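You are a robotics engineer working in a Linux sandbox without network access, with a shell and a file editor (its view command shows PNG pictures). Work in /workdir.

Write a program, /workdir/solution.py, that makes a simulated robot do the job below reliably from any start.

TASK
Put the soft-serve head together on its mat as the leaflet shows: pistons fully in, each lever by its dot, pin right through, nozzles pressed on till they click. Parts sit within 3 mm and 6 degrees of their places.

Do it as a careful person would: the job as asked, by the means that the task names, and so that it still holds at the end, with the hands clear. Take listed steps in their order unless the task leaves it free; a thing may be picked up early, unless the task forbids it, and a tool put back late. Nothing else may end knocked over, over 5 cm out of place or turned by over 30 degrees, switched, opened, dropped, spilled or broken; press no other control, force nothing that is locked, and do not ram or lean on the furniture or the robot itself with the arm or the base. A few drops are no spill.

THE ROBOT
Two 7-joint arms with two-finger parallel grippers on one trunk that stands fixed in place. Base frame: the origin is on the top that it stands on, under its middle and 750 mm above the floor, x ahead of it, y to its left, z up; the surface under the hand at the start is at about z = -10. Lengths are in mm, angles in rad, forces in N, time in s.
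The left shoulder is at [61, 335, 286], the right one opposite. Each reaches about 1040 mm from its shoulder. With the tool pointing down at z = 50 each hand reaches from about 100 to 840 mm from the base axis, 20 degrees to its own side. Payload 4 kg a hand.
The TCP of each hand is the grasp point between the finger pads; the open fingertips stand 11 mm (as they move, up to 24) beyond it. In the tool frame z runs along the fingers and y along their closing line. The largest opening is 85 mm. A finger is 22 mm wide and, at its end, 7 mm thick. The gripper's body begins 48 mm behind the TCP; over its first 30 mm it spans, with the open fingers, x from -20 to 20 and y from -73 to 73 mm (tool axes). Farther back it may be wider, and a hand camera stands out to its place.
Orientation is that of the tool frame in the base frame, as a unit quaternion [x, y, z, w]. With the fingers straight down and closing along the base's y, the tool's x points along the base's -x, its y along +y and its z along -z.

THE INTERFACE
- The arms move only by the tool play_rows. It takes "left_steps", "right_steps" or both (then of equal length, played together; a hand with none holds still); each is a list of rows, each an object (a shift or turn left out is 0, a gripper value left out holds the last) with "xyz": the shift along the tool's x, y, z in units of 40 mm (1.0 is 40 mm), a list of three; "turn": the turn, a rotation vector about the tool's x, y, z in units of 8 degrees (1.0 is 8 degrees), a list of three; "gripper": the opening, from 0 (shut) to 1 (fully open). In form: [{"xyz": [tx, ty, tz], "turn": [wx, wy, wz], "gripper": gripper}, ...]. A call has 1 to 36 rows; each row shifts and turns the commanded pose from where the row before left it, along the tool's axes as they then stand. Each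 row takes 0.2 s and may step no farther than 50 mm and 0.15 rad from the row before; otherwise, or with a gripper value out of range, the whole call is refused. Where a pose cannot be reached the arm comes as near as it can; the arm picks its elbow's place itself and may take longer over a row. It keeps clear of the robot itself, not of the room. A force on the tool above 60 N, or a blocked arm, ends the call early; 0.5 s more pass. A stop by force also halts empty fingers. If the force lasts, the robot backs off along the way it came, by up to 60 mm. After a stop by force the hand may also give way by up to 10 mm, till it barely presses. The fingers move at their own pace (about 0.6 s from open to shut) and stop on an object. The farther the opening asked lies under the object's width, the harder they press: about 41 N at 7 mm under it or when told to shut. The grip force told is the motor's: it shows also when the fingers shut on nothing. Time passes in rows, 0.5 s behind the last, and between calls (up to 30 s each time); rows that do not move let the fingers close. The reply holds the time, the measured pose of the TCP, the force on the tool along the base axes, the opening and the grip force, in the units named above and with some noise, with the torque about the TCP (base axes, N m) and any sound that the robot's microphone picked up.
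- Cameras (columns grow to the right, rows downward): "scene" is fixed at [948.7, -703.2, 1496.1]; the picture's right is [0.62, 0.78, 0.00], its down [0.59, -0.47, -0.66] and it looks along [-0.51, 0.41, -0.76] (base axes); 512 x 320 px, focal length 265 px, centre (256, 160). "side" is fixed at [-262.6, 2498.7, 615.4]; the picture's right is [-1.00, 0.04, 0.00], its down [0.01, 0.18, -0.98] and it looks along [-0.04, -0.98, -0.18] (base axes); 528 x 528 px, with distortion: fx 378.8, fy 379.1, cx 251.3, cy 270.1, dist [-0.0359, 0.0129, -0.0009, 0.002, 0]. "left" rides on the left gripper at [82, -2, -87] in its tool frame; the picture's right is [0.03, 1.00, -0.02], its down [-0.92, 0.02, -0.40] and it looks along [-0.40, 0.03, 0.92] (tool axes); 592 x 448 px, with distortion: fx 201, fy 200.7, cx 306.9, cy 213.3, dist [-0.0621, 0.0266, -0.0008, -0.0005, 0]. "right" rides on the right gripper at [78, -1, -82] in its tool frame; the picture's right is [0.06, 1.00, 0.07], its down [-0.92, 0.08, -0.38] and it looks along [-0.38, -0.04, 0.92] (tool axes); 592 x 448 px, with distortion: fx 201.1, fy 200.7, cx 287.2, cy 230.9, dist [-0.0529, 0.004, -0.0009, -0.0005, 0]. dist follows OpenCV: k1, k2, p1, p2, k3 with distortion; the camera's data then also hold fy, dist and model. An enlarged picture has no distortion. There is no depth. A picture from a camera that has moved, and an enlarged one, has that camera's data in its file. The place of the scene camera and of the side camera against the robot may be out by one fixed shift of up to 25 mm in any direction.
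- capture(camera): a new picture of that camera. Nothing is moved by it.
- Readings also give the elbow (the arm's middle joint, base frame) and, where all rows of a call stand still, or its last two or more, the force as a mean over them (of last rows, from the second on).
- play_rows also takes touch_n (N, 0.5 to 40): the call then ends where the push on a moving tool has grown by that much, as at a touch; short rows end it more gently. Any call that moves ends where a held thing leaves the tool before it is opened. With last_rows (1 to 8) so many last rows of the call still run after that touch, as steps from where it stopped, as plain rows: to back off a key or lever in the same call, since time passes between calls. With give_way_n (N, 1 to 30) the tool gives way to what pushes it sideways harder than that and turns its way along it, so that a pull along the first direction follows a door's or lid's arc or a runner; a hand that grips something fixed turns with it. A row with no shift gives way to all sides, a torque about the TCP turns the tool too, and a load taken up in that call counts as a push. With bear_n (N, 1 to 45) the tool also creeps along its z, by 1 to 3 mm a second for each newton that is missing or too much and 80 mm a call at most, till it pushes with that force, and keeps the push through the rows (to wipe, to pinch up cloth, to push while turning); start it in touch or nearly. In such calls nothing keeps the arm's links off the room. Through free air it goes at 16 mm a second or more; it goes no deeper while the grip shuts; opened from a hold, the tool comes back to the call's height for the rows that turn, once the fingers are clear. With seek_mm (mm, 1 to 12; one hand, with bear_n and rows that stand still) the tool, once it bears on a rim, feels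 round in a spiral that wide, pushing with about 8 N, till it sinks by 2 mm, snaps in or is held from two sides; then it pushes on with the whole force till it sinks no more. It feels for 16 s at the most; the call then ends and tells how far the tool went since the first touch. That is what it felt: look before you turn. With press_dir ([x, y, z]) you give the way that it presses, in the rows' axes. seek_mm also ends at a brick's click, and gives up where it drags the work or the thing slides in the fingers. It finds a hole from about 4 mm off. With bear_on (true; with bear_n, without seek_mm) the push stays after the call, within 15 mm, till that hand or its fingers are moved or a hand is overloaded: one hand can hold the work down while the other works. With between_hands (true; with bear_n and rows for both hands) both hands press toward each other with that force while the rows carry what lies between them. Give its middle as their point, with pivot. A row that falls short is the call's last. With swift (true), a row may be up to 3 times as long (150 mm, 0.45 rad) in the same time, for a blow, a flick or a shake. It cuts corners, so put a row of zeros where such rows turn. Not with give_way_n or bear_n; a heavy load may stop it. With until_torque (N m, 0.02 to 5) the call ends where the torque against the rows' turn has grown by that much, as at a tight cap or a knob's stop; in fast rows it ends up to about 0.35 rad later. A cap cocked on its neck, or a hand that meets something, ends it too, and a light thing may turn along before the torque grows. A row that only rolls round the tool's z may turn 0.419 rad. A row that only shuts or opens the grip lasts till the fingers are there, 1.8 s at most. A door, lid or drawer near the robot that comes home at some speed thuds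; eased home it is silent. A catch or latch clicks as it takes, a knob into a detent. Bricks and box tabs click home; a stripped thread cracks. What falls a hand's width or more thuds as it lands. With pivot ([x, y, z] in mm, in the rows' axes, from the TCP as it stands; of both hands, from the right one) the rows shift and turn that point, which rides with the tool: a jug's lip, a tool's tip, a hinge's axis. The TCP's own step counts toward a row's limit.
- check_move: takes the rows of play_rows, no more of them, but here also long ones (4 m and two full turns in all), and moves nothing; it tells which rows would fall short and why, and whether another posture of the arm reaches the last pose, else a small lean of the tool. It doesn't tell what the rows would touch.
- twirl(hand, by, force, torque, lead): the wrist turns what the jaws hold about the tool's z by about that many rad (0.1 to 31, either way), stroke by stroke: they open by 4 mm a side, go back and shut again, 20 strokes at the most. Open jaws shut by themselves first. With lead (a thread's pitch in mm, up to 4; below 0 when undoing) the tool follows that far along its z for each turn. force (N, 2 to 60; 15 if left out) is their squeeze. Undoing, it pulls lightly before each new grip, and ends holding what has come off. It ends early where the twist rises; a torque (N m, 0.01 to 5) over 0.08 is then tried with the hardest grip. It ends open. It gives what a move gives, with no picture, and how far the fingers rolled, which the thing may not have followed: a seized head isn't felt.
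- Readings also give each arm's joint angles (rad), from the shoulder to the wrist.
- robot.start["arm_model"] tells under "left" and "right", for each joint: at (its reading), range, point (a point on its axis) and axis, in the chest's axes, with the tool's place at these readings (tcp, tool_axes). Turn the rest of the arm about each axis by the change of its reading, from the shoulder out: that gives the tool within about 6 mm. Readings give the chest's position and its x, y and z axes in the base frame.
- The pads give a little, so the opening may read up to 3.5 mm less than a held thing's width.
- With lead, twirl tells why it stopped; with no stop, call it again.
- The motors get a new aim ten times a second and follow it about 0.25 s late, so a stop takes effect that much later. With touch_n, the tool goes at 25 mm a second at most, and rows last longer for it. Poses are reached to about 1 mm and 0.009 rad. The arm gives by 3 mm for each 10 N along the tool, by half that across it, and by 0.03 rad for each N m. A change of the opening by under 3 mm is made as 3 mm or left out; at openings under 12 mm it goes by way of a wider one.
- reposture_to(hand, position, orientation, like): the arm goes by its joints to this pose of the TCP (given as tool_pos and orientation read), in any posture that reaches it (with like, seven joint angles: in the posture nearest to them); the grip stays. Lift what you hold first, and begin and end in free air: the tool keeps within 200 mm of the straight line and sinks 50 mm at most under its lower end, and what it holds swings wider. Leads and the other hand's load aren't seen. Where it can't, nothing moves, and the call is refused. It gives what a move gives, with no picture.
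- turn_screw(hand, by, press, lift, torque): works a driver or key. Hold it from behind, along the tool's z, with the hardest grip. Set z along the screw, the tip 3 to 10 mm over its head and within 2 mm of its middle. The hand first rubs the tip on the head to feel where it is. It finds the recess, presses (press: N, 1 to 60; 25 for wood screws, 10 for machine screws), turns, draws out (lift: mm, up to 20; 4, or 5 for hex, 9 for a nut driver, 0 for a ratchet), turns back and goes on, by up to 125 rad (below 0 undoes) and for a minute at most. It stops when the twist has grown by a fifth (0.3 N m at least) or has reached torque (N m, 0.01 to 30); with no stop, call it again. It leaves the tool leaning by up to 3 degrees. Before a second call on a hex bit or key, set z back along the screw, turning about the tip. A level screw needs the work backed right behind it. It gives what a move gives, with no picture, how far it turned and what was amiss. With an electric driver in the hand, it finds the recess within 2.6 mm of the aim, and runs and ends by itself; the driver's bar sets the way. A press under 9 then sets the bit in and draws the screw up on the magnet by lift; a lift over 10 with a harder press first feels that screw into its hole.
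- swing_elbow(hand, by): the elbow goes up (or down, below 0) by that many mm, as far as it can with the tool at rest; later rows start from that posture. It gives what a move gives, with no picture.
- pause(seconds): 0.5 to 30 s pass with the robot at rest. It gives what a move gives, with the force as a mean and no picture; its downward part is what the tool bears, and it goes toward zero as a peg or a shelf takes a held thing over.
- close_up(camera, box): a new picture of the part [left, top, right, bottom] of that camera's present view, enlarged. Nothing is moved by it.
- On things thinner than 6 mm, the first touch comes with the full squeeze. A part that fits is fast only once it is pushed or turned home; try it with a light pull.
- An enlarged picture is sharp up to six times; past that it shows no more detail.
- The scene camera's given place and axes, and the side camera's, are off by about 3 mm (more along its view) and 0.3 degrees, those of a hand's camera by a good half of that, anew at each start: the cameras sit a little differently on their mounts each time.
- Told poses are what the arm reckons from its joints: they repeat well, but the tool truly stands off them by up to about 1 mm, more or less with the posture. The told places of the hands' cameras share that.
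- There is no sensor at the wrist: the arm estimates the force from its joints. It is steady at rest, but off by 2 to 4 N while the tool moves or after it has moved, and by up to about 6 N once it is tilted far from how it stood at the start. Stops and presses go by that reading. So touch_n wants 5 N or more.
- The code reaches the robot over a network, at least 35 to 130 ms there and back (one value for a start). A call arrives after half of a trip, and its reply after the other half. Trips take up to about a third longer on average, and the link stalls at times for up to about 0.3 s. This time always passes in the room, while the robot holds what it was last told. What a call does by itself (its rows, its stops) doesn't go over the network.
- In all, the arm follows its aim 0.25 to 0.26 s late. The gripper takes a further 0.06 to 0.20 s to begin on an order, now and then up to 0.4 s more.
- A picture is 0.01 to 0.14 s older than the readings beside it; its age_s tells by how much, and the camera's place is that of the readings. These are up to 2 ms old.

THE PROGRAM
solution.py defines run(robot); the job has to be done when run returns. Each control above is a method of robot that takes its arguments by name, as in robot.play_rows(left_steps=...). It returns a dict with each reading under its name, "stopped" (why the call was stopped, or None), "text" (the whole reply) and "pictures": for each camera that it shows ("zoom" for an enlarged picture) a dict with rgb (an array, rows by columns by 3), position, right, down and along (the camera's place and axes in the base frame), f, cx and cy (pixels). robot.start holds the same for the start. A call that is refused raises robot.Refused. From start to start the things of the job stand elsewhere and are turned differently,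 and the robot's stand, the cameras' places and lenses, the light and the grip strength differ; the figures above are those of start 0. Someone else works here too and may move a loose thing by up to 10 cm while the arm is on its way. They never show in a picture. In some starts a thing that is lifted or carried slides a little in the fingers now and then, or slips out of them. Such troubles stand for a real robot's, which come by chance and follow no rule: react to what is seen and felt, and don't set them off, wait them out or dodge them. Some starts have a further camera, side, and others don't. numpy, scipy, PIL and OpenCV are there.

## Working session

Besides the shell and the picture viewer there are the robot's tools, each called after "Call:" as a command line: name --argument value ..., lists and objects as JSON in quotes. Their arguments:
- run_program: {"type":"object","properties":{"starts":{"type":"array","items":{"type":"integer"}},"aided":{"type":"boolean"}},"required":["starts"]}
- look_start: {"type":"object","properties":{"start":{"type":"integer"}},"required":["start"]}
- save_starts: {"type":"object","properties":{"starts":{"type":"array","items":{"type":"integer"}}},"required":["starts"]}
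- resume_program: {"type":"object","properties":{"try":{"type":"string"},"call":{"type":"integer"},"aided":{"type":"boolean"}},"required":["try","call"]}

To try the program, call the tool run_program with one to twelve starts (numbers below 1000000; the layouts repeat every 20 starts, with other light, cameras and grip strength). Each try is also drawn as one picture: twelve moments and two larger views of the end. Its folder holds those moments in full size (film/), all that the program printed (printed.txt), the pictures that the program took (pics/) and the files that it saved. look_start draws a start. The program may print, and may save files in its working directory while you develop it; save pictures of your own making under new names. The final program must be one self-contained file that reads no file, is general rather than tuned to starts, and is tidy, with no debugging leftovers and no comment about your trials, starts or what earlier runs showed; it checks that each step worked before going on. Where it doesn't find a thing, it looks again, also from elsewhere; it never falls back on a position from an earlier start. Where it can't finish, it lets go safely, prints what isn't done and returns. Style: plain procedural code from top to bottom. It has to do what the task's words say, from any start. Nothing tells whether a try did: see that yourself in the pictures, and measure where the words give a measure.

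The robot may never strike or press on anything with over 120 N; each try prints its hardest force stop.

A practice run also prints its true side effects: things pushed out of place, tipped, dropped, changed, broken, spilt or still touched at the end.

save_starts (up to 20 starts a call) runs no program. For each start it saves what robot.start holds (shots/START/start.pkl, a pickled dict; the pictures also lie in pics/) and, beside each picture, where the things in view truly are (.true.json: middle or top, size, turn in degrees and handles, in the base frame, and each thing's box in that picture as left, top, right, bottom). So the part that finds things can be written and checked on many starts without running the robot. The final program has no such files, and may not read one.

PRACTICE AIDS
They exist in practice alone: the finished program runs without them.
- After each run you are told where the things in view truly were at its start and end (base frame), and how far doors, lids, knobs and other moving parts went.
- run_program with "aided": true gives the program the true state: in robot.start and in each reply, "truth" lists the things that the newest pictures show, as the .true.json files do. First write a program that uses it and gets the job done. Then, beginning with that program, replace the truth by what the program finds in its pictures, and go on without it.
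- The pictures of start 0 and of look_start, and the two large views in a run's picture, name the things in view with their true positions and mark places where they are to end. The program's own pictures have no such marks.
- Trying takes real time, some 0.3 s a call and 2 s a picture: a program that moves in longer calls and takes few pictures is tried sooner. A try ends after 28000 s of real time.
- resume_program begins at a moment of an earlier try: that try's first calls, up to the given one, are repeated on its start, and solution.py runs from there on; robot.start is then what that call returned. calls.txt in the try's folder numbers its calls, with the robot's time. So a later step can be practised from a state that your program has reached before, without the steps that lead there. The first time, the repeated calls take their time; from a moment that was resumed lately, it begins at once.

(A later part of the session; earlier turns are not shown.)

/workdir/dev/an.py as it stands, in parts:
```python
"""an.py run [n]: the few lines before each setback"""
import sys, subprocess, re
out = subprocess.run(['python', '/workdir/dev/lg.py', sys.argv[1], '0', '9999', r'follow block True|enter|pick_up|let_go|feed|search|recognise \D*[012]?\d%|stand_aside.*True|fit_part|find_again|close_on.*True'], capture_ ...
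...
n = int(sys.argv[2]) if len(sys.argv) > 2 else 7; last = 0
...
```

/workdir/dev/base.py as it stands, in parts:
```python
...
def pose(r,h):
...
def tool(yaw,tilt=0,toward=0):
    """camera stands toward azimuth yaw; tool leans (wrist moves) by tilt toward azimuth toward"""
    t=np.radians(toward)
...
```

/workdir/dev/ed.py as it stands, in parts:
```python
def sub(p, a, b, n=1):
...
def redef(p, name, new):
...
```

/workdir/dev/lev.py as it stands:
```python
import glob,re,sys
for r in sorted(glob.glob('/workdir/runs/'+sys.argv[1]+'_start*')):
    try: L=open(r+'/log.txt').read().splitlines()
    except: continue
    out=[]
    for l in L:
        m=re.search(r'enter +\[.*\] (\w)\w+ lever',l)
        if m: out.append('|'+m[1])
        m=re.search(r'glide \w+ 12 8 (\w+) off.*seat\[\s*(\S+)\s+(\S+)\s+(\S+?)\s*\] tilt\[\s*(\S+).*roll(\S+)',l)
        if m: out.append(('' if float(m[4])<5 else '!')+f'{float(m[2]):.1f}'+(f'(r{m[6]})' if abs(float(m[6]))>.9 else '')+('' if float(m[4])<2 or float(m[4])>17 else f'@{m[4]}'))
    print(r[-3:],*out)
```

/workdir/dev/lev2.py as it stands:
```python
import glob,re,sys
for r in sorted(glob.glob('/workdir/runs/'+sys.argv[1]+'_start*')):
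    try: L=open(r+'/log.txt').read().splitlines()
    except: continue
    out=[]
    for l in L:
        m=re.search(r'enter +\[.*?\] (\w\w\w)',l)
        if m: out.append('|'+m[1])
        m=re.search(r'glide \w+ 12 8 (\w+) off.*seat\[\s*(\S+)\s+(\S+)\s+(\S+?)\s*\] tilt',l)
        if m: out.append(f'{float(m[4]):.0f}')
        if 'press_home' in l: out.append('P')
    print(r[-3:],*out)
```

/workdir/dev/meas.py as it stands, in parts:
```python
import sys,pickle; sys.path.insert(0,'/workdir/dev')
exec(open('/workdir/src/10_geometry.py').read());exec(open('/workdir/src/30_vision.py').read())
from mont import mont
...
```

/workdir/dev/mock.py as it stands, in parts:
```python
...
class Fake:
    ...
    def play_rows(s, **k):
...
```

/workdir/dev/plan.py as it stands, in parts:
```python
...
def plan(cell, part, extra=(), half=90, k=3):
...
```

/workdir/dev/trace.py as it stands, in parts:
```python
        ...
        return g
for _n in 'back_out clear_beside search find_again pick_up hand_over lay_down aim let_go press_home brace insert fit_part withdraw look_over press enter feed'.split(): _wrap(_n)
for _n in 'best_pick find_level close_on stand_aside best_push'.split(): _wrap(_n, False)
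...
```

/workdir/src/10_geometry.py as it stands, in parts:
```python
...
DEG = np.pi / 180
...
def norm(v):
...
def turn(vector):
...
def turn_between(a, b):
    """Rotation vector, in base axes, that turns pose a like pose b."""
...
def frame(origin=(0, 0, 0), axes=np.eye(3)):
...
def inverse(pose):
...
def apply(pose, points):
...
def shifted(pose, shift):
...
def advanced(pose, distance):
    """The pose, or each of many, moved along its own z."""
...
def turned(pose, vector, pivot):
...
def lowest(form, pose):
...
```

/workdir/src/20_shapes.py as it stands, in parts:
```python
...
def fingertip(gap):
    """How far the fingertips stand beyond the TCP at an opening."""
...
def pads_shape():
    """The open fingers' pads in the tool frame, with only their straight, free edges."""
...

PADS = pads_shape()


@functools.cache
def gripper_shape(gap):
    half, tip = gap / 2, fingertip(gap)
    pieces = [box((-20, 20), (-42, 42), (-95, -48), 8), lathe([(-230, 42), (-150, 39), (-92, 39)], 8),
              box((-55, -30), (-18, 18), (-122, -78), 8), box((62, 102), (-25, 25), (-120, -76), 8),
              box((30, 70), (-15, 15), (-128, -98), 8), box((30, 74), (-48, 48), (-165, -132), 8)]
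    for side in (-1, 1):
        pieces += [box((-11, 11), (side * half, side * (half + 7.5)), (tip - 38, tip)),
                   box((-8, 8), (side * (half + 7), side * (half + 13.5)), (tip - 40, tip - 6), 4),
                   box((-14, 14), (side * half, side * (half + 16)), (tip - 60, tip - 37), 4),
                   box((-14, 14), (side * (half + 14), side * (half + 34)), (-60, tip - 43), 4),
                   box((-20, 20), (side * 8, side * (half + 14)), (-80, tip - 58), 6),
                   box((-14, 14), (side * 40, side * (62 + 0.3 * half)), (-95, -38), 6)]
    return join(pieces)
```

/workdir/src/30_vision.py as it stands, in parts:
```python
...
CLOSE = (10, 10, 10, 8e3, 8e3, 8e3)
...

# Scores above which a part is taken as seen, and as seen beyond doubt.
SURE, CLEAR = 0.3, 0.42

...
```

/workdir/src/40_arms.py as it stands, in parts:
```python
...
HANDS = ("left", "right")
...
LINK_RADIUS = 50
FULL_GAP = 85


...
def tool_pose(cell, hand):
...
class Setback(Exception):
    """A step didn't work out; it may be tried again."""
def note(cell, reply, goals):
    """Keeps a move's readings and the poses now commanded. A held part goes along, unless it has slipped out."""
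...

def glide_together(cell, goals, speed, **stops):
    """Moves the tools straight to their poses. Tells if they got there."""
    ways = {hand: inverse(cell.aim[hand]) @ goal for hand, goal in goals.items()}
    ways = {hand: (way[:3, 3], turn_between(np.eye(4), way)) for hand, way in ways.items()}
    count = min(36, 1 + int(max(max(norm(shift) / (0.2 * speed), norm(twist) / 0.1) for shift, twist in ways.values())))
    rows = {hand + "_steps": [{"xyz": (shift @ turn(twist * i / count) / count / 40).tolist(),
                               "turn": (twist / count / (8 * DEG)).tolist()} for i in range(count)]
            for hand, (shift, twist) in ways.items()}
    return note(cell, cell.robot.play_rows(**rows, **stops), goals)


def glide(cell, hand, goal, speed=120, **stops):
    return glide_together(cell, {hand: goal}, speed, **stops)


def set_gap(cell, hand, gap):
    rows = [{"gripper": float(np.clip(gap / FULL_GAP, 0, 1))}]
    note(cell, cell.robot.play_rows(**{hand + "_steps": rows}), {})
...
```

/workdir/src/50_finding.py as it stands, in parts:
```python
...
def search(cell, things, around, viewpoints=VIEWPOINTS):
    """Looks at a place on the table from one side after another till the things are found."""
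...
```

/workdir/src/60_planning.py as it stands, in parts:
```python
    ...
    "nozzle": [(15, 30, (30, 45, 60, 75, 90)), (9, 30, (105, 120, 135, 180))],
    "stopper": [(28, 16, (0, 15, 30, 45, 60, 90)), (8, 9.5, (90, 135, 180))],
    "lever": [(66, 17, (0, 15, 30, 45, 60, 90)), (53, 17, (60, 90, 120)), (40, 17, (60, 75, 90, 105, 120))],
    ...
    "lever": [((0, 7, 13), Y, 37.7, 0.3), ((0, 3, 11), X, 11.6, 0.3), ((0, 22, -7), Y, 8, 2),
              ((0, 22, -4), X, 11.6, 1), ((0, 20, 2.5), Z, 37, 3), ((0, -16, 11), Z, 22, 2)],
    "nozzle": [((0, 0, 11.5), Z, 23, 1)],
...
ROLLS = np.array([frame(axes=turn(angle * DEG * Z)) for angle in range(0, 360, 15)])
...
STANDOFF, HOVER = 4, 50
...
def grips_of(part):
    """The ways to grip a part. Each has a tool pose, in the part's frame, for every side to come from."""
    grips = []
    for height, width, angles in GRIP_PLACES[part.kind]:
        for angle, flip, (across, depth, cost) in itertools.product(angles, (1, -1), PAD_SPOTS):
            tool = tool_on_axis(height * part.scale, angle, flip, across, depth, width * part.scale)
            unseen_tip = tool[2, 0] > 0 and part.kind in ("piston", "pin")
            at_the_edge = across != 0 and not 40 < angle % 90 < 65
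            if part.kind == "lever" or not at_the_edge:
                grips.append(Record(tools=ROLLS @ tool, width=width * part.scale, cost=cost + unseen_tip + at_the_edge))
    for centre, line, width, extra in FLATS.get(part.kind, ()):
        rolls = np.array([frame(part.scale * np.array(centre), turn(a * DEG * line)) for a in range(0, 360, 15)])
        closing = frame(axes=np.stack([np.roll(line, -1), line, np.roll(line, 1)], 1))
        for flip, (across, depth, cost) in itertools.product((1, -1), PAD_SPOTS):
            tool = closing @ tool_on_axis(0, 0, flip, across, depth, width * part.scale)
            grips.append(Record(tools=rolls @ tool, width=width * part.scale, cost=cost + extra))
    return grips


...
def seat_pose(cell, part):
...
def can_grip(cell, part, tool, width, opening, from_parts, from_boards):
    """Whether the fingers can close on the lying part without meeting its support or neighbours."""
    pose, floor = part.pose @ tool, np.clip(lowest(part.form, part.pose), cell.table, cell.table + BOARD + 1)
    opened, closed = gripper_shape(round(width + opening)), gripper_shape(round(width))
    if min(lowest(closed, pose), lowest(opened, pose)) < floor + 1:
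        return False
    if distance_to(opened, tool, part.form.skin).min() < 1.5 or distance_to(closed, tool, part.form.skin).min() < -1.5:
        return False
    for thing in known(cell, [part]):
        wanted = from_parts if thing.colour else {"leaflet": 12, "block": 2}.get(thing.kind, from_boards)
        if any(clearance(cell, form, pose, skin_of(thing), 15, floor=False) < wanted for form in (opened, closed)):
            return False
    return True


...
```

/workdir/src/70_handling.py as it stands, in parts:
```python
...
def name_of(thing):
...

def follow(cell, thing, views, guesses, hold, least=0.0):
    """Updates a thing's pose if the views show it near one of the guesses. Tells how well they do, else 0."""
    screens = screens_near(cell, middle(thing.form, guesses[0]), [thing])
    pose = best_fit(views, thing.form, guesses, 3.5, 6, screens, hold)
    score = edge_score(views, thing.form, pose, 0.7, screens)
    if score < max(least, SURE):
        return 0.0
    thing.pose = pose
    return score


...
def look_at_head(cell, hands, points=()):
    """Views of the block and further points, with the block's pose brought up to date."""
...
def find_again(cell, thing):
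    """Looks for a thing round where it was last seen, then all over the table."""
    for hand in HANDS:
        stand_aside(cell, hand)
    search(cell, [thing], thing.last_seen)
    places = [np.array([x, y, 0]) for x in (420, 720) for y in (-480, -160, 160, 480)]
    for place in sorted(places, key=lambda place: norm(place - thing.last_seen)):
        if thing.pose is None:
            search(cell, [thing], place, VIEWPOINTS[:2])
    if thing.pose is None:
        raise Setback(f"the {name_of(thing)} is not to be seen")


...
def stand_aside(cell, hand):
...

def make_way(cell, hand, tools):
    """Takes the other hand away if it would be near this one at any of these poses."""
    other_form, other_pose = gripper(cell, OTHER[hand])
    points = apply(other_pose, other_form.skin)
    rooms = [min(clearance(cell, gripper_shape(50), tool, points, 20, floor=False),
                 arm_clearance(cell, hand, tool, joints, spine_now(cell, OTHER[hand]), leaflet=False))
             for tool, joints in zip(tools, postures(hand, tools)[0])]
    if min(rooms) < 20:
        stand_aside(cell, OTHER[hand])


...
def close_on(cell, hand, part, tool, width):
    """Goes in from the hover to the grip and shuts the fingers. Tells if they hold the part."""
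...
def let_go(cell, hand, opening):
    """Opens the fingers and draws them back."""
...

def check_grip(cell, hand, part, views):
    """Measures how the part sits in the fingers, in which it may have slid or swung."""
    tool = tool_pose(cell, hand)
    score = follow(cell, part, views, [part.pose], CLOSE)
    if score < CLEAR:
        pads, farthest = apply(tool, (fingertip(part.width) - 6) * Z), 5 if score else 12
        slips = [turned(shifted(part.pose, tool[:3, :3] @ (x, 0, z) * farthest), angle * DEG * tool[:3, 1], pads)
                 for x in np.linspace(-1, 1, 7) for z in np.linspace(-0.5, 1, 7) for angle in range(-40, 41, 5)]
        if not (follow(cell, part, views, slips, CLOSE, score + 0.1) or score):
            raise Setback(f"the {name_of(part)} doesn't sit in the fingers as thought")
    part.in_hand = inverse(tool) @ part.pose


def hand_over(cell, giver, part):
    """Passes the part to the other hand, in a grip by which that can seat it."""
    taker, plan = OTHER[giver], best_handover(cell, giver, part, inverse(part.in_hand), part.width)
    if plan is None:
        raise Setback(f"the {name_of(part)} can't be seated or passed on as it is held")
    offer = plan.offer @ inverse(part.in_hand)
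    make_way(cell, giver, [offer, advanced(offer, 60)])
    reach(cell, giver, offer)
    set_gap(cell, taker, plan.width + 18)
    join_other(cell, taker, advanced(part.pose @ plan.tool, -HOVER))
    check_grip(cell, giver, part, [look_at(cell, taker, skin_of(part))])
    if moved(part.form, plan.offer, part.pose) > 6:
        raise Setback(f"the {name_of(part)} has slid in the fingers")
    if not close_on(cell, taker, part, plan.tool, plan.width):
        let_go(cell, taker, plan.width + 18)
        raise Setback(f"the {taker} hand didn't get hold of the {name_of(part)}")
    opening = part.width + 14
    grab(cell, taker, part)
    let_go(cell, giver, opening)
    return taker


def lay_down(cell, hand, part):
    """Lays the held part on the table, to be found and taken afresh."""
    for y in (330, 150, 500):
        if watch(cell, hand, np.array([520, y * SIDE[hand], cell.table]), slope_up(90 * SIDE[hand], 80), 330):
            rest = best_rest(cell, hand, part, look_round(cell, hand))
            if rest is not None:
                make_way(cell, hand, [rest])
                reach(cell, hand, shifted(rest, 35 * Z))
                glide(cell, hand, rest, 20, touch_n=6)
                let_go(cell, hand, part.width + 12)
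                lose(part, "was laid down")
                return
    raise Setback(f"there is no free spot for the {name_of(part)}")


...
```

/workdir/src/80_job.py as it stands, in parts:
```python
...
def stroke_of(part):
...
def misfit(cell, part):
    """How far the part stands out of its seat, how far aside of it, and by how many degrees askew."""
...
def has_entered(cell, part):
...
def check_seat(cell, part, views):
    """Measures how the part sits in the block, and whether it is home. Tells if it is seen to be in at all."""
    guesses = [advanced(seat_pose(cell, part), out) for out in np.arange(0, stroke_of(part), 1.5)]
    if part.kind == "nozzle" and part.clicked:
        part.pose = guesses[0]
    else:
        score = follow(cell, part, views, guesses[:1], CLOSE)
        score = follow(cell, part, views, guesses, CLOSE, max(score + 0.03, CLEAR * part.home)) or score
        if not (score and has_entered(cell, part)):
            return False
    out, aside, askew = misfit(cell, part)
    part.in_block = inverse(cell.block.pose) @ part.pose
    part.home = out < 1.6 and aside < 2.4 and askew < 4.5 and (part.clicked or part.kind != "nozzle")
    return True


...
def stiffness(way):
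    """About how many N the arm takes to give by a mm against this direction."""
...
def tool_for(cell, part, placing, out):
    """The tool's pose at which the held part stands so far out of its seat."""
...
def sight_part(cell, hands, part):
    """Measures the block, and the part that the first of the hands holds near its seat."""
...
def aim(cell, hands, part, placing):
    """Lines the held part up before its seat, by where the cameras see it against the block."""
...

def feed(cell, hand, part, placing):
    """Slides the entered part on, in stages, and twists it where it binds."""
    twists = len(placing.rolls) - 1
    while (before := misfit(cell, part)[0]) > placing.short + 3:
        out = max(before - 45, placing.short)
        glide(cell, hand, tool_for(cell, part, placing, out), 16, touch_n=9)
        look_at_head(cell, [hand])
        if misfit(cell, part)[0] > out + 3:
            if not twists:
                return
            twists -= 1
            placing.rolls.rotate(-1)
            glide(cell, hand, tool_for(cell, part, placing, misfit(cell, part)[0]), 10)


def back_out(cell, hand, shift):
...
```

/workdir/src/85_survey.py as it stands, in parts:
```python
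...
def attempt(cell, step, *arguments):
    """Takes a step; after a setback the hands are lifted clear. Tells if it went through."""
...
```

```bash
cd /workdir && cat > /tmp/e.py <<'E'
exec(open('/workdir/dev/ed.py').read())
# commanded pose after a touch
redef('40_arms.py', 'glide_together', '''
def glide_together(cell, goals, speed, **stops):
    """Moves the tools straight to their poses. Tells if they got there."""
    starts = dict(cell.aim)
    ways = {hand: inverse(starts[hand]) @ goal for hand, goal in goals.items()}
    ways = {hand: (way[:3, 3], turn_between(np.eye(4), way)) for hand, way in ways.items()}
    count = min(36, 1 + int(max(max(norm(shift) / (0.2 * speed), norm(twist) / 0.1) for shift, twist in ways.values())))
    rows = {hand + "_steps": [{"xyz": (shift @ turn(twist * i / count) / count / 40).tolist(),
                               "turn": (twist / count / (8 * DEG)).tolist()} for i in range(count)]
            for hand, (shift, twist) in ways.items()}
    arrived = note(cell, cell.robot.play_rows(**rows, **stops), goals)
    if "on the row's line" in cell.reading["text"]:
        for hand, (shift, twist) in ways.items():
            share = (inverse(starts[hand]) @ tool_pose(cell, hand))[:3, 3] @ shift / (shift @ shift + 1e-9)
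            cell.aim[hand] = starts[hand] @ frame(share * shift, turn(np.clip(share, 0, 1) * twist))
    return arrived
''')
# grips
sub('20_shapes.py', '''    half, tip = gap / 2, fingertip(gap)
''', '''    half, tip = min(gap, FULL_GAP) / 2, fingertip(min(gap, FULL_GAP))
''')
sub('40_arms.py', 'FULL_GAP = 85\n', '')
sub('20_shapes.py', 'PADS = pads_shape()\n', 'PADS = pads_shape()\nFULL_GAP = 85\n')
sub('60_planning.py', '((0, -16, 11), Z, 22, 2)],', '((0, -16, 11), Z, 22, 2),\n              ((0, 0, 37.5), Z, 75, 2.5)],')
sub('60_planning.py', '''"stopper": [(28, 16, (0, 15, 30, 45, 60, 90)),''', '''"stopper": [(31, 16, (0, 15)), (28, 16, (30, 45, 60, 90)),''')
sub('60_planning.py', '''            if part.kind == "lever" or not at_the_edge:
                grips.append(Record(tools=ROLLS @ tool, width=width * part.scale, cost=cost + unseen_tip + at_the_edge))
''', '''            overhung = part.kind == "pin" and height > 154
            if part.kind == "lever" or not at_the_edge:
                grips.append(Record(tools=ROLLS @ tool, width=width * part.scale,
                                    cost=cost + unseen_tip + at_the_edge + overhung * (2 + 8 * cost)))
''')
sub('60_planning.py', '''    if min(lowest(closed, pose), lowest(opened, pose)) < floor + 1:''', '''    if min(lowest(closed, pose), lowest(opened, pose)) < floor + from_boards:''')
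# following
sub('70_handling.py', 'def follow(cell, thing, views, guesses, hold, least=0.0):', 'def follow(cell, thing, views, guesses, hold, least=SURE):')
sub('70_handling.py', 'if score < max(least, SURE):', 'if score < least:')
redef('70_handling.py', 'check_grip', '''
def check_grip(cell, hand, part, views):
    """Measures how the part sits in the fingers, in which it may have slid or swung."""
    tool, (least, enough) = tool_pose(cell, hand), (FAINT, CLEAR) if part.kind == "pin" else (SURE, SHARP)
    score = follow(cell, part, views, [part.pose], CLOSE, least)
    if score < enough:
        pads, farthest = apply(tool, (fingertip(part.width) - 6) * Z), 5 if score > SURE else 12
        slips = [turned(shifted(part.pose, tool[:3, :3] @ (x, 0, z) * farthest), angle * DEG * tool[:3, 1], pads)
                 for x in np.linspace(-1, 1, 7) for z in np.linspace(-0.5, 1, 7) for angle in range(-40, 41, 5)]
        if not (follow(cell, part, views, slips, CLOSE, max(score + 0.1, SURE)) or score):
            raise Setback(f"the {name_of(part)} doesn't sit in the fingers as thought")
    part.in_hand = inverse(tool) @ part.pose
''')
sub('30_vision.py', '''# Scores above which a part is taken as seen, and as seen beyond doubt.
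SURE, CLEAR = 0.3, 0.42''', '''# Scores of ever better sightings. SURE is what it takes to count a part as seen.
FAINT, SURE, CLEAR, SHARP = 0.22, 0.3, 0.42, 0.52''')
sub('80_job.py', 'max(score + 0.03, CLEAR * part.home))', 'max(score + 0.03, CLEAR if part.home else SURE))')
sub('70_handling.py', '''    if not close_on(cell, taker, part, plan.tool, plan.width):
        let_go(cell, taker, plan.width + 18)''', '''    cell.held[giver] = None
    if not close_on(cell, taker, part, plan.tool, plan.width):
        cell.held[giver] = part
        let_go(cell, taker, plan.width + 18)''')
sub('70_handling.py', '''    for hand in HANDS:
        stand_aside(cell, hand)
    search(cell, [thing], thing.last_seen)''', '''    part_hands(cell)
    search(cell, [thing], thing.last_seen)''')
sub('70_handling.py', '''def make_way(cell, hand, tools):''', '''def part_hands(cell):
    """Takes both hands aside; one that the other was in the way of goes last."""
    for hand in [hand for hand in HANDS if not stand_aside(cell, hand)]:
        stand_aside(cell, hand)


def make_way(cell, hand, tools):''')
sub('85_survey.py', '''    for hand in HANDS:
        attempt(cell, stand_aside, hand)
''', '''    attempt(cell, part_hands)
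''')
sub('70_handling.py', 'make_way(cell, hand, [rest])', 'make_way(cell, hand, [rest, advanced(rest, -HOVER), shifted(rest, HOVER * Z)])')
redef('80_job.py', 'enter', '''
def rub_in(cell, hand, lever):
    """Bears lightly on the lugs with the held lever and wipes it to and fro, ever more turned, till it sinks between them."""
    start, seat = shifted(cell.aim[hand], -4.5 * Z), seat_pose(cell, lever)
    for sweep, roll in enumerate((0, 0, 2, -2, 4, -4)):
        for aside in (-1) ** sweep * np.arange(-2 if sweep else 0, 4):
            glide(cell, hand, shifted(turned(start, roll * DEG * Z, seat[:3, 3]), aside * seat[:3, 0]), 10)
            if has_entered(cell, lever):
                strain = (cell.aim[hand] - tool_pose(cell, hand))[:3, 3]
                glide(cell, hand, shifted(cell.aim[hand], -strain), 10)
                glide(cell, hand, shifted(cell.aim[hand], -misfit(cell, lever)[0] * Z), 12, touch_n=8)
                return


def enter(cell, hands, part, placing):
    """Brings the tip of the held part into its seat; where it meets the rim, aims afresh and tries it twisted."""
    hand, out = hands[0], max(stroke_of(part) - 22, placing.short)
    for _ in range(len(placing.rolls) + 2):
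        aim(cell, hands, part, placing)
        glide(cell, hand, tool_for(cell, part, placing, out), 12, touch_n=8)
        if part.kind == "lever" and not has_entered(cell, part):
            rub_in(cell, hand, part)
        if not has_entered(cell, part):
            glide(cell, hand, tool_for(cell, part, placing, stroke_of(part) + STANDOFF), 30)
            placing.rolls.rotate(-1)
        elif out > placing.short:
            sight_part(cell, hands, part)
        if has_entered(cell, part):
            return
    raise Setback(f"the {name_of(part)} doesn't go in")
''')
redef('80_job.py', 'feed', '''
def feed(cell, hand, part, placing):
    """Slides the entered part on, in stages, and twists it where it binds."""
    twists, slack = len(placing.rolls) - 1, 4 / stiffness(part.pose[:3, 2])
    while (before := misfit(cell, part)[0]) > placing.short + slack:
        out = max(before - 45, placing.short)
        glide(cell, hand, tool_for(cell, part, placing, out), 16, touch_n=9)
        look_at_head(cell, [hand])
        if misfit(cell, part)[0] > out + slack:
            if not twists:
                return
            twists -= 1
            placing.rolls.rotate(-1)
            glide(cell, hand, tool_for(cell, part, placing, misfit(cell, part)[0]), 10)
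''')
E
python /tmp/e.py && cat dev/x10.py; grep -n "insert  left yellow" runs/024_start135/log.txt | cut -c1-60; cat > dev/x11.py <<'E'
def go(cell):
    part = next(p for p in cell.parts if not p.home)
    for _ in range(2):
        if not part.home: attempt(cell, fit_part, part)
E
sed -i "s/for _n in 'back_out clear_beside/for _n in 'rub_in back_out clear_beside/" dev/trace.py
python dev/resume.py 024_start135 484 x11
```

```text
def go(cell):
    hand = 'right'; part = cell.held[hand]; hands = ['right', 'left']
    cell.aim[hand] = tool_pose(cell, hand); part.pose = tool_pose(cell, hand) @ part.in_hand; P = skin_of(part)
    def shot(tag):
        for h in hands:
            v = look_at(cell, h, P, 14); cv2.imwrite(f'z_{tag}_{h}.jpg', v.rgb[:, :, ::-1])
        LOG(tag, _terr(part), force_on(cell, hand), finger_gap(cell, hand))
    shot('a'); cell.held[hand] = None
    set_gap(cell, hand, part.width + 12); shot('b')
    glide(cell, hand, advanced(cell.aim[hand], -HOVER)); shot('c')
473: 772.6 #484 c112 .  insert  left yellow lever {rolls=[<[
510: 816.4 #524 c115 .  insert  left yellow lever {rolls=[<[
563: 917.3 #589 c122 .  insert  left yellow lever {rolls=[<[
601: 961.2 #631 c124 .  insert  left yellow lever {rolls=[<[
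snapshot travel 484
```

Call:
resume_program --try "024_start135" --call 484 --aided true

```text
start 135: the program ran to its end; ended at 780 s after 2 calls; force stops 0; side effects: head lever yellow is still touched; picture: runs/025_start135/film.png
truly, at the start (base frame, mm): piston middle [645.0, 362.0, 22.0], turned 172.0 degrees; piston middle [572.0, 373.0, 23.0], turned 172.0 degrees; piston middle [499.0, 383.0, 22.0], turned 172.0 degrees; pivot pin middle [585.0, 477.0, 23.0], turned -98.0 degrees; brown lever middle [494.0, -279.0, 4.0], turned -93.0 degrees; yellow lever middle [591.0, -232.0, 14.0], turned -161.0 degrees; pink lever middle [483.0, -108.0, 14.0], turned 59.0 degrees; air bleed stopper middle [455.0, -178.0, 23.0], turned 20.0 degrees; air bleed stopper middle [655.0, -219.0, 13.0], turned -149.0 degrees; star nozzle middle [579.0, -91.0, 24.0], turned -9.0 degrees; star nozzle middle [506.0, -79.0, 24.0], turned -60.0 degrees; star nozzle middle [433.0, -67.0, 24.0], turned -9.0 degrees; soft-serve head leaflet middle [233.0, 137.0, 129.0], turned 77.0 degrees; piston drying board middle [576.0, 407.0, 10.0], turned 82.0 degrees; dispenser block middle [513.0, 100.0, 36.0], turned -11.0 degrees; rubber bar mat middle [517.0, 122.0, -1.0], turned 79.0 degrees
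truly, at the end (base frame, mm): piston middle [569.0, 105.0, 25.0], turned -14.0 degrees; piston middle [520.0, 118.0, 25.0], turned -14.0 degrees; piston middle [471.0, 131.0, 25.0], turned -15.0 degrees; pivot pin middle [587.0, 478.0, 23.0], turned -99.0 degrees; brown lever middle [497.0, 142.0, 75.0], turned -104.0 degrees; yellow lever middle [473.0, 184.0, 318.0], turned -10.0 degrees; pink lever middle [483.0, -109.0, 14.0], turned 59.0 degrees; air bleed stopper middle [465.0, 49.0, 10.0], turned 165.0 degrees; air bleed stopper middle [558.0, 64.0, 57.0], turned 100.0 degrees; star nozzle middle [454.0, 67.0, 26.0], turned -14.0 degrees; star nozzle middle [554.0, 42.0, 26.0], turned -11.0 degrees; star nozzle middle [504.0, 55.0, 26.0], turned -14.0 degrees; dispenser block middle [514.0, 95.0, 36.0], turned -14.0 degrees; soft-serve head leaflet middle [233.0, 137.0, 129.0], turned 77.0 degrees; rubber bar mat middle [517.0, 122.0, -1.0], turned 79.0 degrees; lever drying board middle [498.0, -144.0, 16.0], turned 81.0 degrees
truly, parts that move: brown cake box lid turns from 90 (shut) to 0 (open) degrees: 0 at the start, 0 to 0 on the way, 0 at the end; brown cake box back wall turns from 90 (shut) to 0 (open) degrees: -0 at the start, -0 to -0 on the way, -0 at the end
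the yellow lever doesn't sit in the fingers as thought
the yellow lever doesn't sit in the fingers as thought
```

```bash
cd /workdir && cat > dev/only.py <<'E'

_assemble = assemble
def assemble(cell):
    for p in cell.parts: p.home = p.kind not in ONLY
    _assemble(cell)
E
(cat src/*.py dev/trace.py dev/only.py; echo "ONLY = ('stopper', 'lever')") > solution.py; python -c "import ast;ast.parse(open('solution.py').read())"
```

```text
(no output)
```

Call:
run_program --starts '[131,135,123,137,9,133]' --aided true

```text
start 131: the program ran to its end; ended at 434 s after 274 calls; force stops 0; side effects: none; picture: runs/026_start131/film.png
truly, at the start (base frame, mm): piston middle [686.0, 216.0, 22.0], turned 144.0 degrees; piston middle [627.0, 259.0, 22.0], turned 144.0 degrees; piston middle [568.0, 302.0, 22.0], turned 144.0 degrees; pivot pin middle [686.0, 343.0, 22.0], turned -126.0 degrees; brown lever middle [681.0, -490.0, 7.0], turned 125.0 degrees; yellow lever middle [789.0, -337.0, 13.0], turned 145.0 degrees; pink lever middle [689.0, -376.0, 13.0], turned -40.0 degrees; air bleed stopper middle [628.0, -428.0, 22.0], turned -36.0 degrees; air bleed stopper middle [830.0, -343.0, 22.0], turned -90.0 degrees; star nozzle middle [705.0, -238.0, 24.0], turned 37.0 degrees; star nozzle middle [646.0, -281.0, 23.0], turned -53.0 degrees; star nozzle middle [589.0, -325.0, 24.0], turned 39.0 degrees; soft-serve head leaflet middle [370.0, -100.0, 128.0], turned 92.0 degrees; lever drying board middle [687.0, -330.0, 15.0], turned 127.0 degrees; dispenser block middle [640.0, -57.0, 35.0], turned 8.0 degrees; piston drying board middle [646.0, 286.0, 10.0], turned 54.0 degrees
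truly, at the end (base frame, mm): piston middle [686.0, 216.0, 22.0], turned 144.0 degrees; piston middle [627.0, 259.0, 22.0], turned 144.0 degrees; piston middle [568.0, 302.0, 22.0], turned 144.0 degrees; pivot pin middle [686.0, 343.0, 22.0], turned -126.0 degrees; brown lever middle [585.0, -29.0, 77.0], turned 8.0 degrees; yellow lever middle [635.0, -23.0, 77.0], turned 9.0 degrees; pink lever middle [684.0, -15.0, 77.0], turned 8.0 degrees; air bleed stopper middle [616.0, -69.0, 46.0], turned -43.0 degrees; air bleed stopper middle [666.0, -62.0, 46.0], turned -19.0 degrees; star nozzle middle [705.0, -238.0, 24.0], turned 37.0 degrees; star nozzle middle [646.0, -281.0, 24.0], turned -53.0 degrees; star nozzle middle [589.0, -325.0, 24.0], turned 38.0 degrees; lever drying board middle [687.0, -330.0, 15.0], turned 127.0 degrees; piston drying board middle [646.0, 286.0, 10.0], turned 54.0 degrees; blue napkin middle [170.0, -490.0, 13.0], its own corners [[273.0, -556.0, -4.0], [275.0, -463.0, -4.0], [67.0, -491.0, -4.0], [196.0, -559.0, 20.0]], 25% lying open
The head is put together.

start 135: the program ran to its end; ended at 854 s after 638 calls; force stops 0; side effects: none; picture: runs/026_start135/film.png
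truly, at the start (base frame, mm): piston middle [645.0, 362.0, 22.0], turned 172.0 degrees; piston middle [572.0, 373.0, 23.0], turned 172.0 degrees; piston middle [499.0, 383.0, 22.0], turned 172.0 degrees; pivot pin middle [585.0, 477.0, 23.0], turned -98.0 degrees; brown lever middle [494.0, -279.0, 4.0], turned -93.0 degrees; yellow lever middle [591.0, -232.0, 14.0], turned -161.0 degrees; pink lever middle [483.0, -108.0, 14.0], turned 59.0 degrees; air bleed stopper middle [455.0, -178.0, 23.0], turned 20.0 degrees; air bleed stopper middle [655.0, -219.0, 13.0], turned -149.0 degrees; star nozzle middle [579.0, -91.0, 24.0], turned -9.0 degrees; star nozzle middle [506.0, -79.0, 24.0], turned -60.0 degrees; star nozzle middle [433.0, -67.0, 24.0], turned -9.0 degrees; soft-serve head leaflet middle [233.0, 137.0, 129.0], turned 77.0 degrees; piston drying board middle [576.0, 407.0, 10.0], turned 82.0 degrees; dispenser block middle [513.0, 100.0, 36.0], turned -11.0 degrees; rubber bar mat middle [517.0, 122.0, -1.0], turned 79.0 degrees
truly, at the end (base frame, mm): piston middle [645.0, 362.0, 22.0], turned 172.0 degrees; piston middle [572.0, 373.0, 23.0], turned 172.0 degrees; piston middle [499.0, 383.0, 22.0], turned 172.0 degrees; pivot pin middle [585.0, 477.0, 23.0], turned -98.0 degrees; brown lever middle [468.0, 142.0, 78.0], turned -15.0 degrees; yellow lever middle [518.0, 129.0, 78.0], turned -14.0 degrees; pink lever middle [567.0, 116.0, 78.0], turned -12.0 degrees; air bleed stopper middle [482.0, 92.0, 47.0], turned 118.0 degrees; air bleed stopper middle [532.0, 79.0, 48.0], turned -24.0 degrees; star nozzle middle [579.0, -91.0, 24.0], turned -9.0 degrees; star nozzle middle [506.0, -79.0, 24.0], turned -60.0 degrees; star nozzle middle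 [433.0, -67.0, 24.0], turned -9.0 degrees; piston drying board middle [576.0, 407.0, 10.0], turned 82.0 degrees; lever drying board middle [499.0, -143.0, 16.0], turned 81.0 degrees
the block is no longer where it stood
the pink lever doesn't go in
the pink lever doesn't go in
The head is put together.

start 123: the program ran to its end; ended at 428 s after 264 calls; force stops 0; side effects: none; picture: runs/026_start123/film.png
truly, at the start (base frame, mm): piston middle [705.0, 426.0, 22.0], turned 155.0 degrees; piston middle [635.0, 459.0, 22.0], turned 155.0 degrees; piston middle [566.0, 491.0, 22.0], turned 155.0 degrees; pivot pin middle [680.0, 559.0, 22.0], turned -115.0 degrees; brown lever middle [492.0, -127.0, 13.0], turned 53.0 degrees; yellow lever middle [698.0, -215.0, 10.0], turned 52.0 degrees; pink lever middle [620.0, -91.0, 55.0], turned -13.0 degrees; air bleed stopper middle [745.0, -196.0, 12.0], turned -76.0 degrees; air bleed stopper middle [480.0, -200.0, 12.0], turned -67.0 degrees; star nozzle middle [708.0, -33.0, 24.0], turned -89.0 degrees; star nozzle middle [633.0, -17.0, 24.0], turned -13.0 degrees; star nozzle middle [559.0, 0.0, 24.0], turned -73.0 degrees; lever drying board middle [622.0, -83.0, 15.0], turned 77.0 degrees; piston drying board middle [650.0, 491.0, 9.0], turned 65.0 degrees; soft-serve head leaflet middle [312.0, 195.0, 127.0], turned 84.0 degrees; dispenser block middle [591.0, 168.0, 35.0], turned -3.0 degrees
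truly, at the end (base frame, mm): piston middle [705.0, 426.0, 22.0], turned 155.0 degrees; piston middle [635.0, 459.0, 22.0], turned 155.0 degrees; piston middle [566.0, 491.0, 22.0], turned 155.0 degrees; pivot pin middle [680.0, 559.0, 22.0], turned -115.0 degrees; brown lever middle [539.0, 207.0, 79.0], turned -2.0 degrees; yellow lever middle [592.0, 204.0, 79.0], turned -3.0 degrees; pink lever middle [645.0, 203.0, 79.0], turned -4.0 degrees; air bleed stopper middle [564.0, 160.0, 47.0], turned 41.0 degrees; air bleed stopper middle [617.0, 158.0, 47.0], turned -156.0 degrees; star nozzle middle [708.0, -33.0, 24.0], turned -89.0 degrees; star nozzle middle [633.0, -17.0, 24.0], turned -13.0 degrees; star nozzle middle [559.0, 0.0, 24.0], turned -74.0 degrees; piston drying board middle [650.0, 491.0, 9.0], turned 65.0 degrees; dispenser block middle [591.0, 168.0, 35.0], turned -2.0 degrees; rubber bar mat middle [592.0, 188.0, -2.0], turned 87.0 degrees; soft-serve head leaflet middle [312.0, 195.0, 127.0], turned 84.0 degrees
the yellow lever is no longer where it lay
The head is put together.

start 137: the program ran to its end; ended at 472 s after 296 calls; force stops 0; side effects: none; picture: runs/026_start137/film.png
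truly, at the start (base frame, mm): piston middle [741.0, 371.0, 23.0], turned 164.0 degrees; piston middle [672.0, 390.0, 23.0], turned 164.0 degrees; piston middle [603.0, 410.0, 23.0], turned 164.0 degrees; pivot pin middle [699.0, 490.0, 23.0], turned -106.0 degrees; brown lever middle [438.0, -128.0, 15.0], turned -98.0 degrees; yellow lever middle [717.0, -156.0, 25.0], turned 143.0 degrees; pink lever middle [638.0, -136.0, 15.0], turned 40.0 degrees; air bleed stopper middle [612.0, -255.0, 14.0], turned 127.0 degrees; air bleed stopper middle [751.0, -186.0, 14.0], turned -164.0 degrees; star nozzle middle [702.0, -79.0, 25.0], turned -7.0 degrees; star nozzle middle [630.0, -70.0, 25.0], turned 3.0 degrees; star nozzle middle [558.0, -60.0, 25.0], turned 124.0 degrees; soft-serve head leaflet middle [346.0, 101.0, 130.0], turned 77.0 degrees; lever drying board middle [620.0, -132.0, 17.0], turned 83.0 degrees; dispenser block middle [630.0, 116.0, 36.0], turned -9.0 degrees; rubber bar mat middle [633.0, 137.0, 1.0], turned 81.0 degrees
truly, at the end (base frame, mm): piston middle [741.0, 371.0, 23.0], turned 164.0 degrees; piston middle [672.0, 390.0, 23.0], turned 164.0 degrees; piston middle [603.0, 410.0, 23.0], turned 164.0 degrees; pivot pin middle [699.0, 490.0, 23.0], turned -106.0 degrees; brown lever middle [585.0, 158.0, 78.0], turned -9.0 degrees; yellow lever middle [634.0, 151.0, 78.0], turned -8.0 degrees; pink lever middle [684.0, 144.0, 78.0], turned -10.0 degrees; air bleed stopper middle [652.0, 104.0, 47.0], turned -57.0 degrees; air bleed stopper middle [603.0, 111.0, 47.0], turned -67.0 degrees; star nozzle middle [702.0, -79.0, 25.0], turned -7.0 degrees; star nozzle middle [630.0, -70.0, 25.0], turned 3.0 degrees; star nozzle middle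 [558.0, -60.0, 26.0], turned 124.0 degrees; piston drying board middle [680.0, 423.0, 12.0], turned 74.0 degrees; lever drying board middle [620.0, -132.0, 17.0], turned 83.0 degrees
The head is put together.

start 9: the program ran to its end; ended at 298 s after 113 calls; force stops 0; side effects: none; picture: runs/026_start9/film.png
truly, at the start (base frame, mm): piston middle [652.0, 182.0, 22.0], turned 161.0 degrees; piston middle [579.0, 207.0, 22.0], turned 161.0 degrees; piston middle [506.0, 233.0, 22.0], turned 161.0 degrees; pivot pin middle [614.0, 312.0, 22.0], turned -109.0 degrees; brown lever middle [567.0, -395.0, 13.0], turned -154.0 degrees; yellow lever middle [713.0, -403.0, 24.0], turned -157.0 degrees; pink lever middle [624.0, -358.0, 13.0], turned 28.0 degrees; air bleed stopper middle [502.0, -429.0, 23.0], turned 160.0 degrees; air bleed stopper middle [644.0, -338.0, 13.0], turned -150.0 degrees; star nozzle middle [655.0, -289.0, 24.0], turned 10.0 degrees; star nozzle middle [579.0, -303.0, 24.0], turned 10.0 degrees; star nozzle middle [503.0, -317.0, 24.0], turned 2.0 degrees; dispenser block middle [553.0, -97.0, 36.0], turned 3.0 degrees; piston drying board middle [590.0, 241.0, 9.0], turned 71.0 degrees; soft-serve head leaflet middle [273.0, -111.0, 127.0], turned 97.0 degrees; lever drying board middle [594.0, -369.0, 15.0], turned 100.0 degrees
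truly, at the end (base frame, mm): piston middle [652.0, 182.0, 22.0], turned 161.0 degrees; piston middle [579.0, 207.0, 22.0], turned 161.0 degrees; piston middle [506.0, 233.0, 22.0], turned 161.0 degrees; pivot pin middle [614.0, 312.0, 22.0], turned -109.0 degrees; brown lever middle [567.0, -395.0, 13.0], turned -154.0 degrees; yellow lever middle [713.0, -403.0, 24.0], turned -157.0 degrees; pink lever middle [624.0, -358.0, 13.0], turned 28.0 degrees; air bleed stopper middle [527.0, -108.0, 47.0], turned -150.0 degrees; air bleed stopper middle [644.0, -338.0, 13.0], turned -150.0 degrees; star nozzle middle [655.0, -289.0, 24.0], turned 10.0 degrees; star nozzle middle [579.0, -303.0, 24.0], turned 10.0 degrees; star nozzle middle [503.0, -317.0, 24.0], turned 2.0 degrees; lever drying board middle [594.0, -369.0, 15.0], turned 100.0 degrees; piston drying board middle [590.0, 241.0, 9.0], turned 71.0 degrees
the right hand finds no free way
the right hand finds no free way
the right hand finds no free way
the right hand finds no free way
the right hand finds no free way
the right hand finds no free way
the right hand finds no free way
the right hand finds no free way
Not done: stopper, brown lever, yellow lever, pink lever

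start 133: the program ran to its end; ended at 422 s after 284 calls; force stops 0; side effects: none; picture: runs/026_start133/film.png
truly, at the start (base frame, mm): piston middle [691.0, 230.0, 23.0], turned -169.0 degrees; piston middle [621.0, 216.0, 23.0], turned 11.0 degrees; piston middle [553.0, 203.0, 23.0], turned -169.0 degrees; pivot pin middle [601.0, 315.0, 23.0], turned -79.0 degrees; brown lever middle [711.0, -350.0, 55.0], turned 35.0 degrees; yellow lever middle [779.0, -391.0, 15.0], turned -79.0 degrees; pink lever middle [714.0, -327.0, 22.0], turned -79.0 degrees; air bleed stopper middle [650.0, -350.0, 24.0], turned 52.0 degrees; air bleed stopper middle [701.0, -279.0, 24.0], turned -172.0 degrees; star nozzle middle [787.0, -201.0, 24.0], turned -166.0 degrees; star nozzle middle [717.0, -213.0, 25.0], turned 10.0 degrees; star nozzle middle [648.0, -225.0, 24.0], turned -170.0 degrees; soft-serve head leaflet middle [377.0, -83.0, 130.0], turned 101.0 degrees; piston drying board middle [615.0, 248.0, 11.0], turned 101.0 degrees; dispenser block middle [654.0, -34.0, 35.0], turned 10.0 degrees; rubber bar mat middle [650.0, -14.0, 1.0], turned 100.0 degrees
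truly, at the end (base frame, mm): piston middle [691.0, 230.0, 23.0], turned -169.0 degrees; piston middle [621.0, 216.0, 23.0], turned 11.0 degrees; piston middle [553.0, 203.0, 23.0], turned -169.0 degrees; pivot pin middle [601.0, 315.0, 23.0], turned -79.0 degrees; brown lever middle [599.0, -8.0, 76.0], turned 9.0 degrees; yellow lever middle [648.0, 0.0, 76.0], turned 8.0 degrees; pink lever middle [696.0, 7.0, 76.0], turned 7.0 degrees; air bleed stopper middle [630.0, -45.0, 46.0], turned -157.0 degrees; air bleed stopper middle [679.0, -39.0, 46.0], turned -139.0 degrees; star nozzle middle [787.0, -201.0, 25.0], turned -166.0 degrees; star nozzle middle [717.0, -213.0, 25.0], turned 10.0 degrees; star nozzle middle [648.0, -225.0, 25.0], turned -170.0 degrees; piston drying board middle [615.0, 248.0, 11.0], turned 101.0 degrees; lever drying board middle [730.0, -273.0, 17.0], turned 100.0 degrees; blue napkin middle [193.0, -479.0, 15.0], its own corners [[298.0, -542.0, -2.0], [297.0, -449.0, -2.0], [90.0, -482.0, -2.0], [221.0, -547.0, 22.0]], 25% lying open
The head is put together.
```

```bash
cd /workdir && python dev/lev2.py 026; python dev/lev.py 026; python dev/an.py 026_start9 3 | head -3;  python dev/an.py 026_start135 12 | head -1; for r in 131 135 123 137 133; do echo = $r; awk '/rub_in/{f=1; printf "\nRUB %s:", $2} /follow|feed|aim /{f=0} f&&/glide/{print}' runs/026_start$r/log.txt | python -c "
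import sys,re
for l in sys.stdin:
    if l.startswith('RUB'): print('\n'+l[:9],end=' ')
    m=re.search(r'F \[\s*(\S+)\s+(\S+)\s+(\S+?)\s*\].*seat\[\s*(\S+)\s+(\S+)\s+(\S+?)\s*\] tilt\[\s*(\S+).*roll(\S+)',l)
    if m: print(f'{float(m[4]):.1f}/{float(m[6]):.0f}/r{float(m[8]):.0f}',end=' ')
" | cut -c1-520 | head -9; done
```

```text
123 |sto 1 |sto -0 |bro 0 |yel 21 0 |pin 20 0
131 |sto 12 |sto 14 |bro 0 |yel 1 |pin 0
133 |sto 14 P |sto 11 |bro -0 |yel 1 |pin 0
135 |sto 17 |sto -0 |sto 18 17 15 P P |bro -0 |yel 0 |pin 19 20 20 |pin 20 19 20 |pin 20 0
137 |sto 11 |sto 12 |bro 0 |yel 0 |pin 19 0
rt9 |sto -0
123 |b -0.3 |y !0.9 -1.9 |p !-0.3 -0.6
131 |b -0.3 |y 0.6 |p -0.2
133 |b 0.5 |y -0.1 |p -0.1
135 |b 0.2 |y 0.1 |p !-0.5 !0.2 !-0.8 |p !0.2 !-0.2 !-0.4 |p !0.4 -0.8(r1.9)
137 |b -0.2 |y 0.2 |p !1.2 -1.2
rt9
* #86 f stopper 0.69 g1 moved [0.2 0.4 -0.7] 0.5deg err[0.3 -0.2 0.2] seat[0.2 0.2 -0.7] tilt[0.2 0.4] | #86 f stopper NO 0.70 g14 err[0.3 -0.2 0.2] seat[0.2 0.2 -0.7] tilt[0.2 0.4] | #86 best_pick stopper -> {right <[16.6 0 -8.3] z[-0.7 0 0.7] x[-0.7 0 -0.7]> width=9.9 opening=15.9}
* #90 best_pick stopper -> {right <[16.6 0 -8.3] z[-0.7 0 0.7] x[-0.7 0 -0.7]> width=9.9 opening=15.9}
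* #93 best_pick stopper -> {right <[16.6 0 -8.3] z[-0.7 0 0.7] x[-0.7 0 -0.7]> width=9.9 opening=15.9}
* #68 f stopper 0.55 g1 moved [-0.2 0.2 0.5] 1.3deg err[0.9 -1.3 -0.6] | #68 insert  left stopper | #71 f stopper 0.57 g1 moved [0.1 -0.1 0] 0.7deg err[1.1 -1.1 -1.4] seat[0.2 -0.1 53.2] tilt[-0.2 0.5] | #74 f stopper 0.60 g1 moved [0.3 0.5 0.4] 0.3deg err[1.4 -0.7 -0.1] seat[0.4 0.3 54.6] tilt[0.1 0.7] | #77 f stopper 0.61 g1 moved [0 -0.3 0] 0.1deg err[1.3 -0.7 0] seat[-0.7 0.1 22.5] tilt[0.1 0.4] | !17.3/0/y2 | #82 f block NO 0.35 g1 moved [0 0 0.2] 0deg err[0.8 -0.5 -3.6] | #82 f block NO 0.35 g9 err[0.8 -0.5 -3.6] | #82 f block NO 0.35 g435 err[0.8 -0.5 -3.6] | #82 LOSE the block is no longer where it stood | #82 back_out left [0 0 31.2] | 0.0/1/x-1
= 131
= 135

RUB #335: -0.4/19/r-0 -0.3/19/r-0 -0.2/19/r0 -0.0/19/r0 0.2/19/r0 0.3/19/r0 0.3/19/r-0 0.4/19/r-0 0.2/19/r-0 0.2/19/r-0 -0.8/19/r2 -0.7/19/r2 -0.7/19/r2 -0.6/19/r2 -0.6/19/r2 -0.3/19/r2 1.1/19/r-2 1.2/19/r-2 1.1/19/r-2 1.0/19/r-2 1.0/19/r-2 0.5/19/r-2 -0.6/19/r4 -0.6/19/r4 -0.3/19/r4 -0.3/19/r4 -0.2/19/r4 1.1/19/r4 2.1/19/r-4 2.0/19/r-4 2.1/19/r-4 1.4/19/r-4 1.3/19/r-4 0.6/19/r-4 
RUB #374: 0.2/20/r-0 0.1/20/r0 0.1/20/r0 0.2/20/r0 0.3/20/r0 0.4/20/r0 0.4/20/r0 0.3/20/r-0 0.2/20/r-0 -0.2/19/r-0 -0.5/19/r2 -0.5/19/r2 -0.6/19/r2 -0.5/19/r2 -0.4/19/r2 -0.4/19/r2 0.4/20/r-2 0.4/20/r-2 0.4/20/r-2 0.4/20/r-2 0.3/20/r-2 -0.3/20/r-2 -0.3/20/r4 -0.5/20/r4 -0.5/20/r4 -0.4/20/r4 -0.2/20/r4 -0.1/20/r4 1.4/19/r-4 1.4/19/r-4 1.4/19/r-4 1.6/20/r-4 0.3/19/r-4 0.2/19/r-4 
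RUB #413: 0.1/20/r0 0.1/20/r0 0.1/20/r0 0.2/20/r0 0.3/20/r0 0.2/20/r0 0.2/20/r0 0.6/20/r0 0.5/20/r0 0.2/20/r0 -0.1/20/r2 -0.1/20/r2 -0.2/20/r2 -0.1/20/r2 0.2/20/r2 0.2/20/r2 1.0/20/r-2 1.1/20/r-2 1.2/20/r-2 0.9/20/r-2 0.9/20/r-2 0.8/20/r-2 -0.8/20/r4 -0.8/20/r4 -0.8/20/r4 -0.9/20/r4 -0.7/20/r4 0.8/20/r4 2.3/20/r-4 2.4/20/r-4 2.1/20/r-4 1.5/20/r-4 1.5/20/r-4 0.4/20/r-4 0.1/56/r0 
RUB #460: 0.1/20/r0 0.3/20/r0 -0.2/20/r0 -0.1/20/r0 0.1/20/r-0 0.1/20/r0 0.1/20/r0 0.1/20/r-0 0.2/20/r-0 0.1/20/r-0 -0.0/20/r2 -0.2/20/r2 -0.1/20/r2 -0.2/20/r2 0.2/20/r2 -0.0/20/r2 0.6/20/r-2 0.7/20/r-2 0.8/20/r-2 0.7/20/r-2 0.6/20/r-2 0.2/20/r-2 -0.7/20/r4 -0.8/20/r4 -0.6/20/r4 -0.6/20/r4 -0.4/20/r4 0.3/20/r4 2.1/20/r-4 2.2/20/r-4 1.8/20/r-4 1.2/20/r-4 1.2/20/r-4 0.8/20/r-4 
RUB #499: -0.2/20/r-0 -0.3/20/r0 -0.1/20/r0 -0.0/20/r0 0.2/20/r-0 -0.0/20/r-0 0.1/20/r0 0.1/20/r-0 0.1/19/r-0 0.1/19/r-0 0.0/19/r2 -0.1/19/r2 0.0/19/r2 0.2/19/r2 0.3/19/r2 0.5/20/r2 1.4/19/r-2 1.3/19/r-2 1.1/20/r-2 1.0/20/r-2 0.1/19/r-2 0.2/19/r-2 -1.3/20/r4 -1.2/20/r4 -1.6/20/r4 -0.6/19/r4 -0.6/19/r4 0.8/20/r4 1.6/20/r-4 1.5/20/r-4 1.6/20/r-4 1.4/19/r-4 0.9/19/r-4 0.4/19/r-4 
RUB #538: -0.5/20/r-0 -0.3/20/r0 -0.3/20/r0 -0.2/20/r0 -0.1/20/r0 -0.1/20/r0 0.0/20/r-0 -0.1/20/r-0 -0.1/20/r-0 0.1/20/r-0 -0.5/20/r2 -0.5/20/r2 -0.5/20/r2 -0.5/20/r2 -0.5/20/r2 0.6/20/r2 1.6/20/r-2 1.5/20/r-2 1.6/20/r-2 1.6/20/r-2 0.9/20/r-2 0.2/20/r-2 -0.9/20/r4 -0.9/20/r4 -0.9/20/r4 -0.4/20/r4 -0.3/20/r4 0.7/20/r4 1.9/19/r-4 1.9/19/r-4 2.1/19/r-4 1.8/20/r-4 1.1/20/r-4 -0.1/20/r-4 -0.2/56/r0 
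RUB #611: 0.5/20/r0 0.6/20/r-0 0.7/20/r-0 0.7/20/r0 0.9/20/r0 0.9/20/r-0 0.9/20/r-0 0.9/20/r-0 0.9/20/r-0 0.8/20/r-0 -0.8/15/r2 -1.1/15/r2 -0.8/0/r2 
= 123

RUB #205: 0.2/21/r0 0.9/21/r0 1.2/21/r0 2.3/21/r0 2.4/21/r0 2.2/21/r0 1.6/21/r0 1.1/21/r-0 0.4/21/r-0 -2.1/16/r0 -2.2/16/r0 -1.9/0/r0 
RUB #247: -0.2/16/r-0 -0.3/17/r-0 -0.6/0/r-0 
= 137

RUB #268: 0.7/19/r0 1.2/19/r0 2.4/19/r0 3.6/19/r0 3.5/19/r0 2.7/19/r0 1.9/19/r0 1.4/19/r0 0.1/19/r0 -1.2/14/r0 -1.3/13/r0 -1.2/0/r0 
= 133
```

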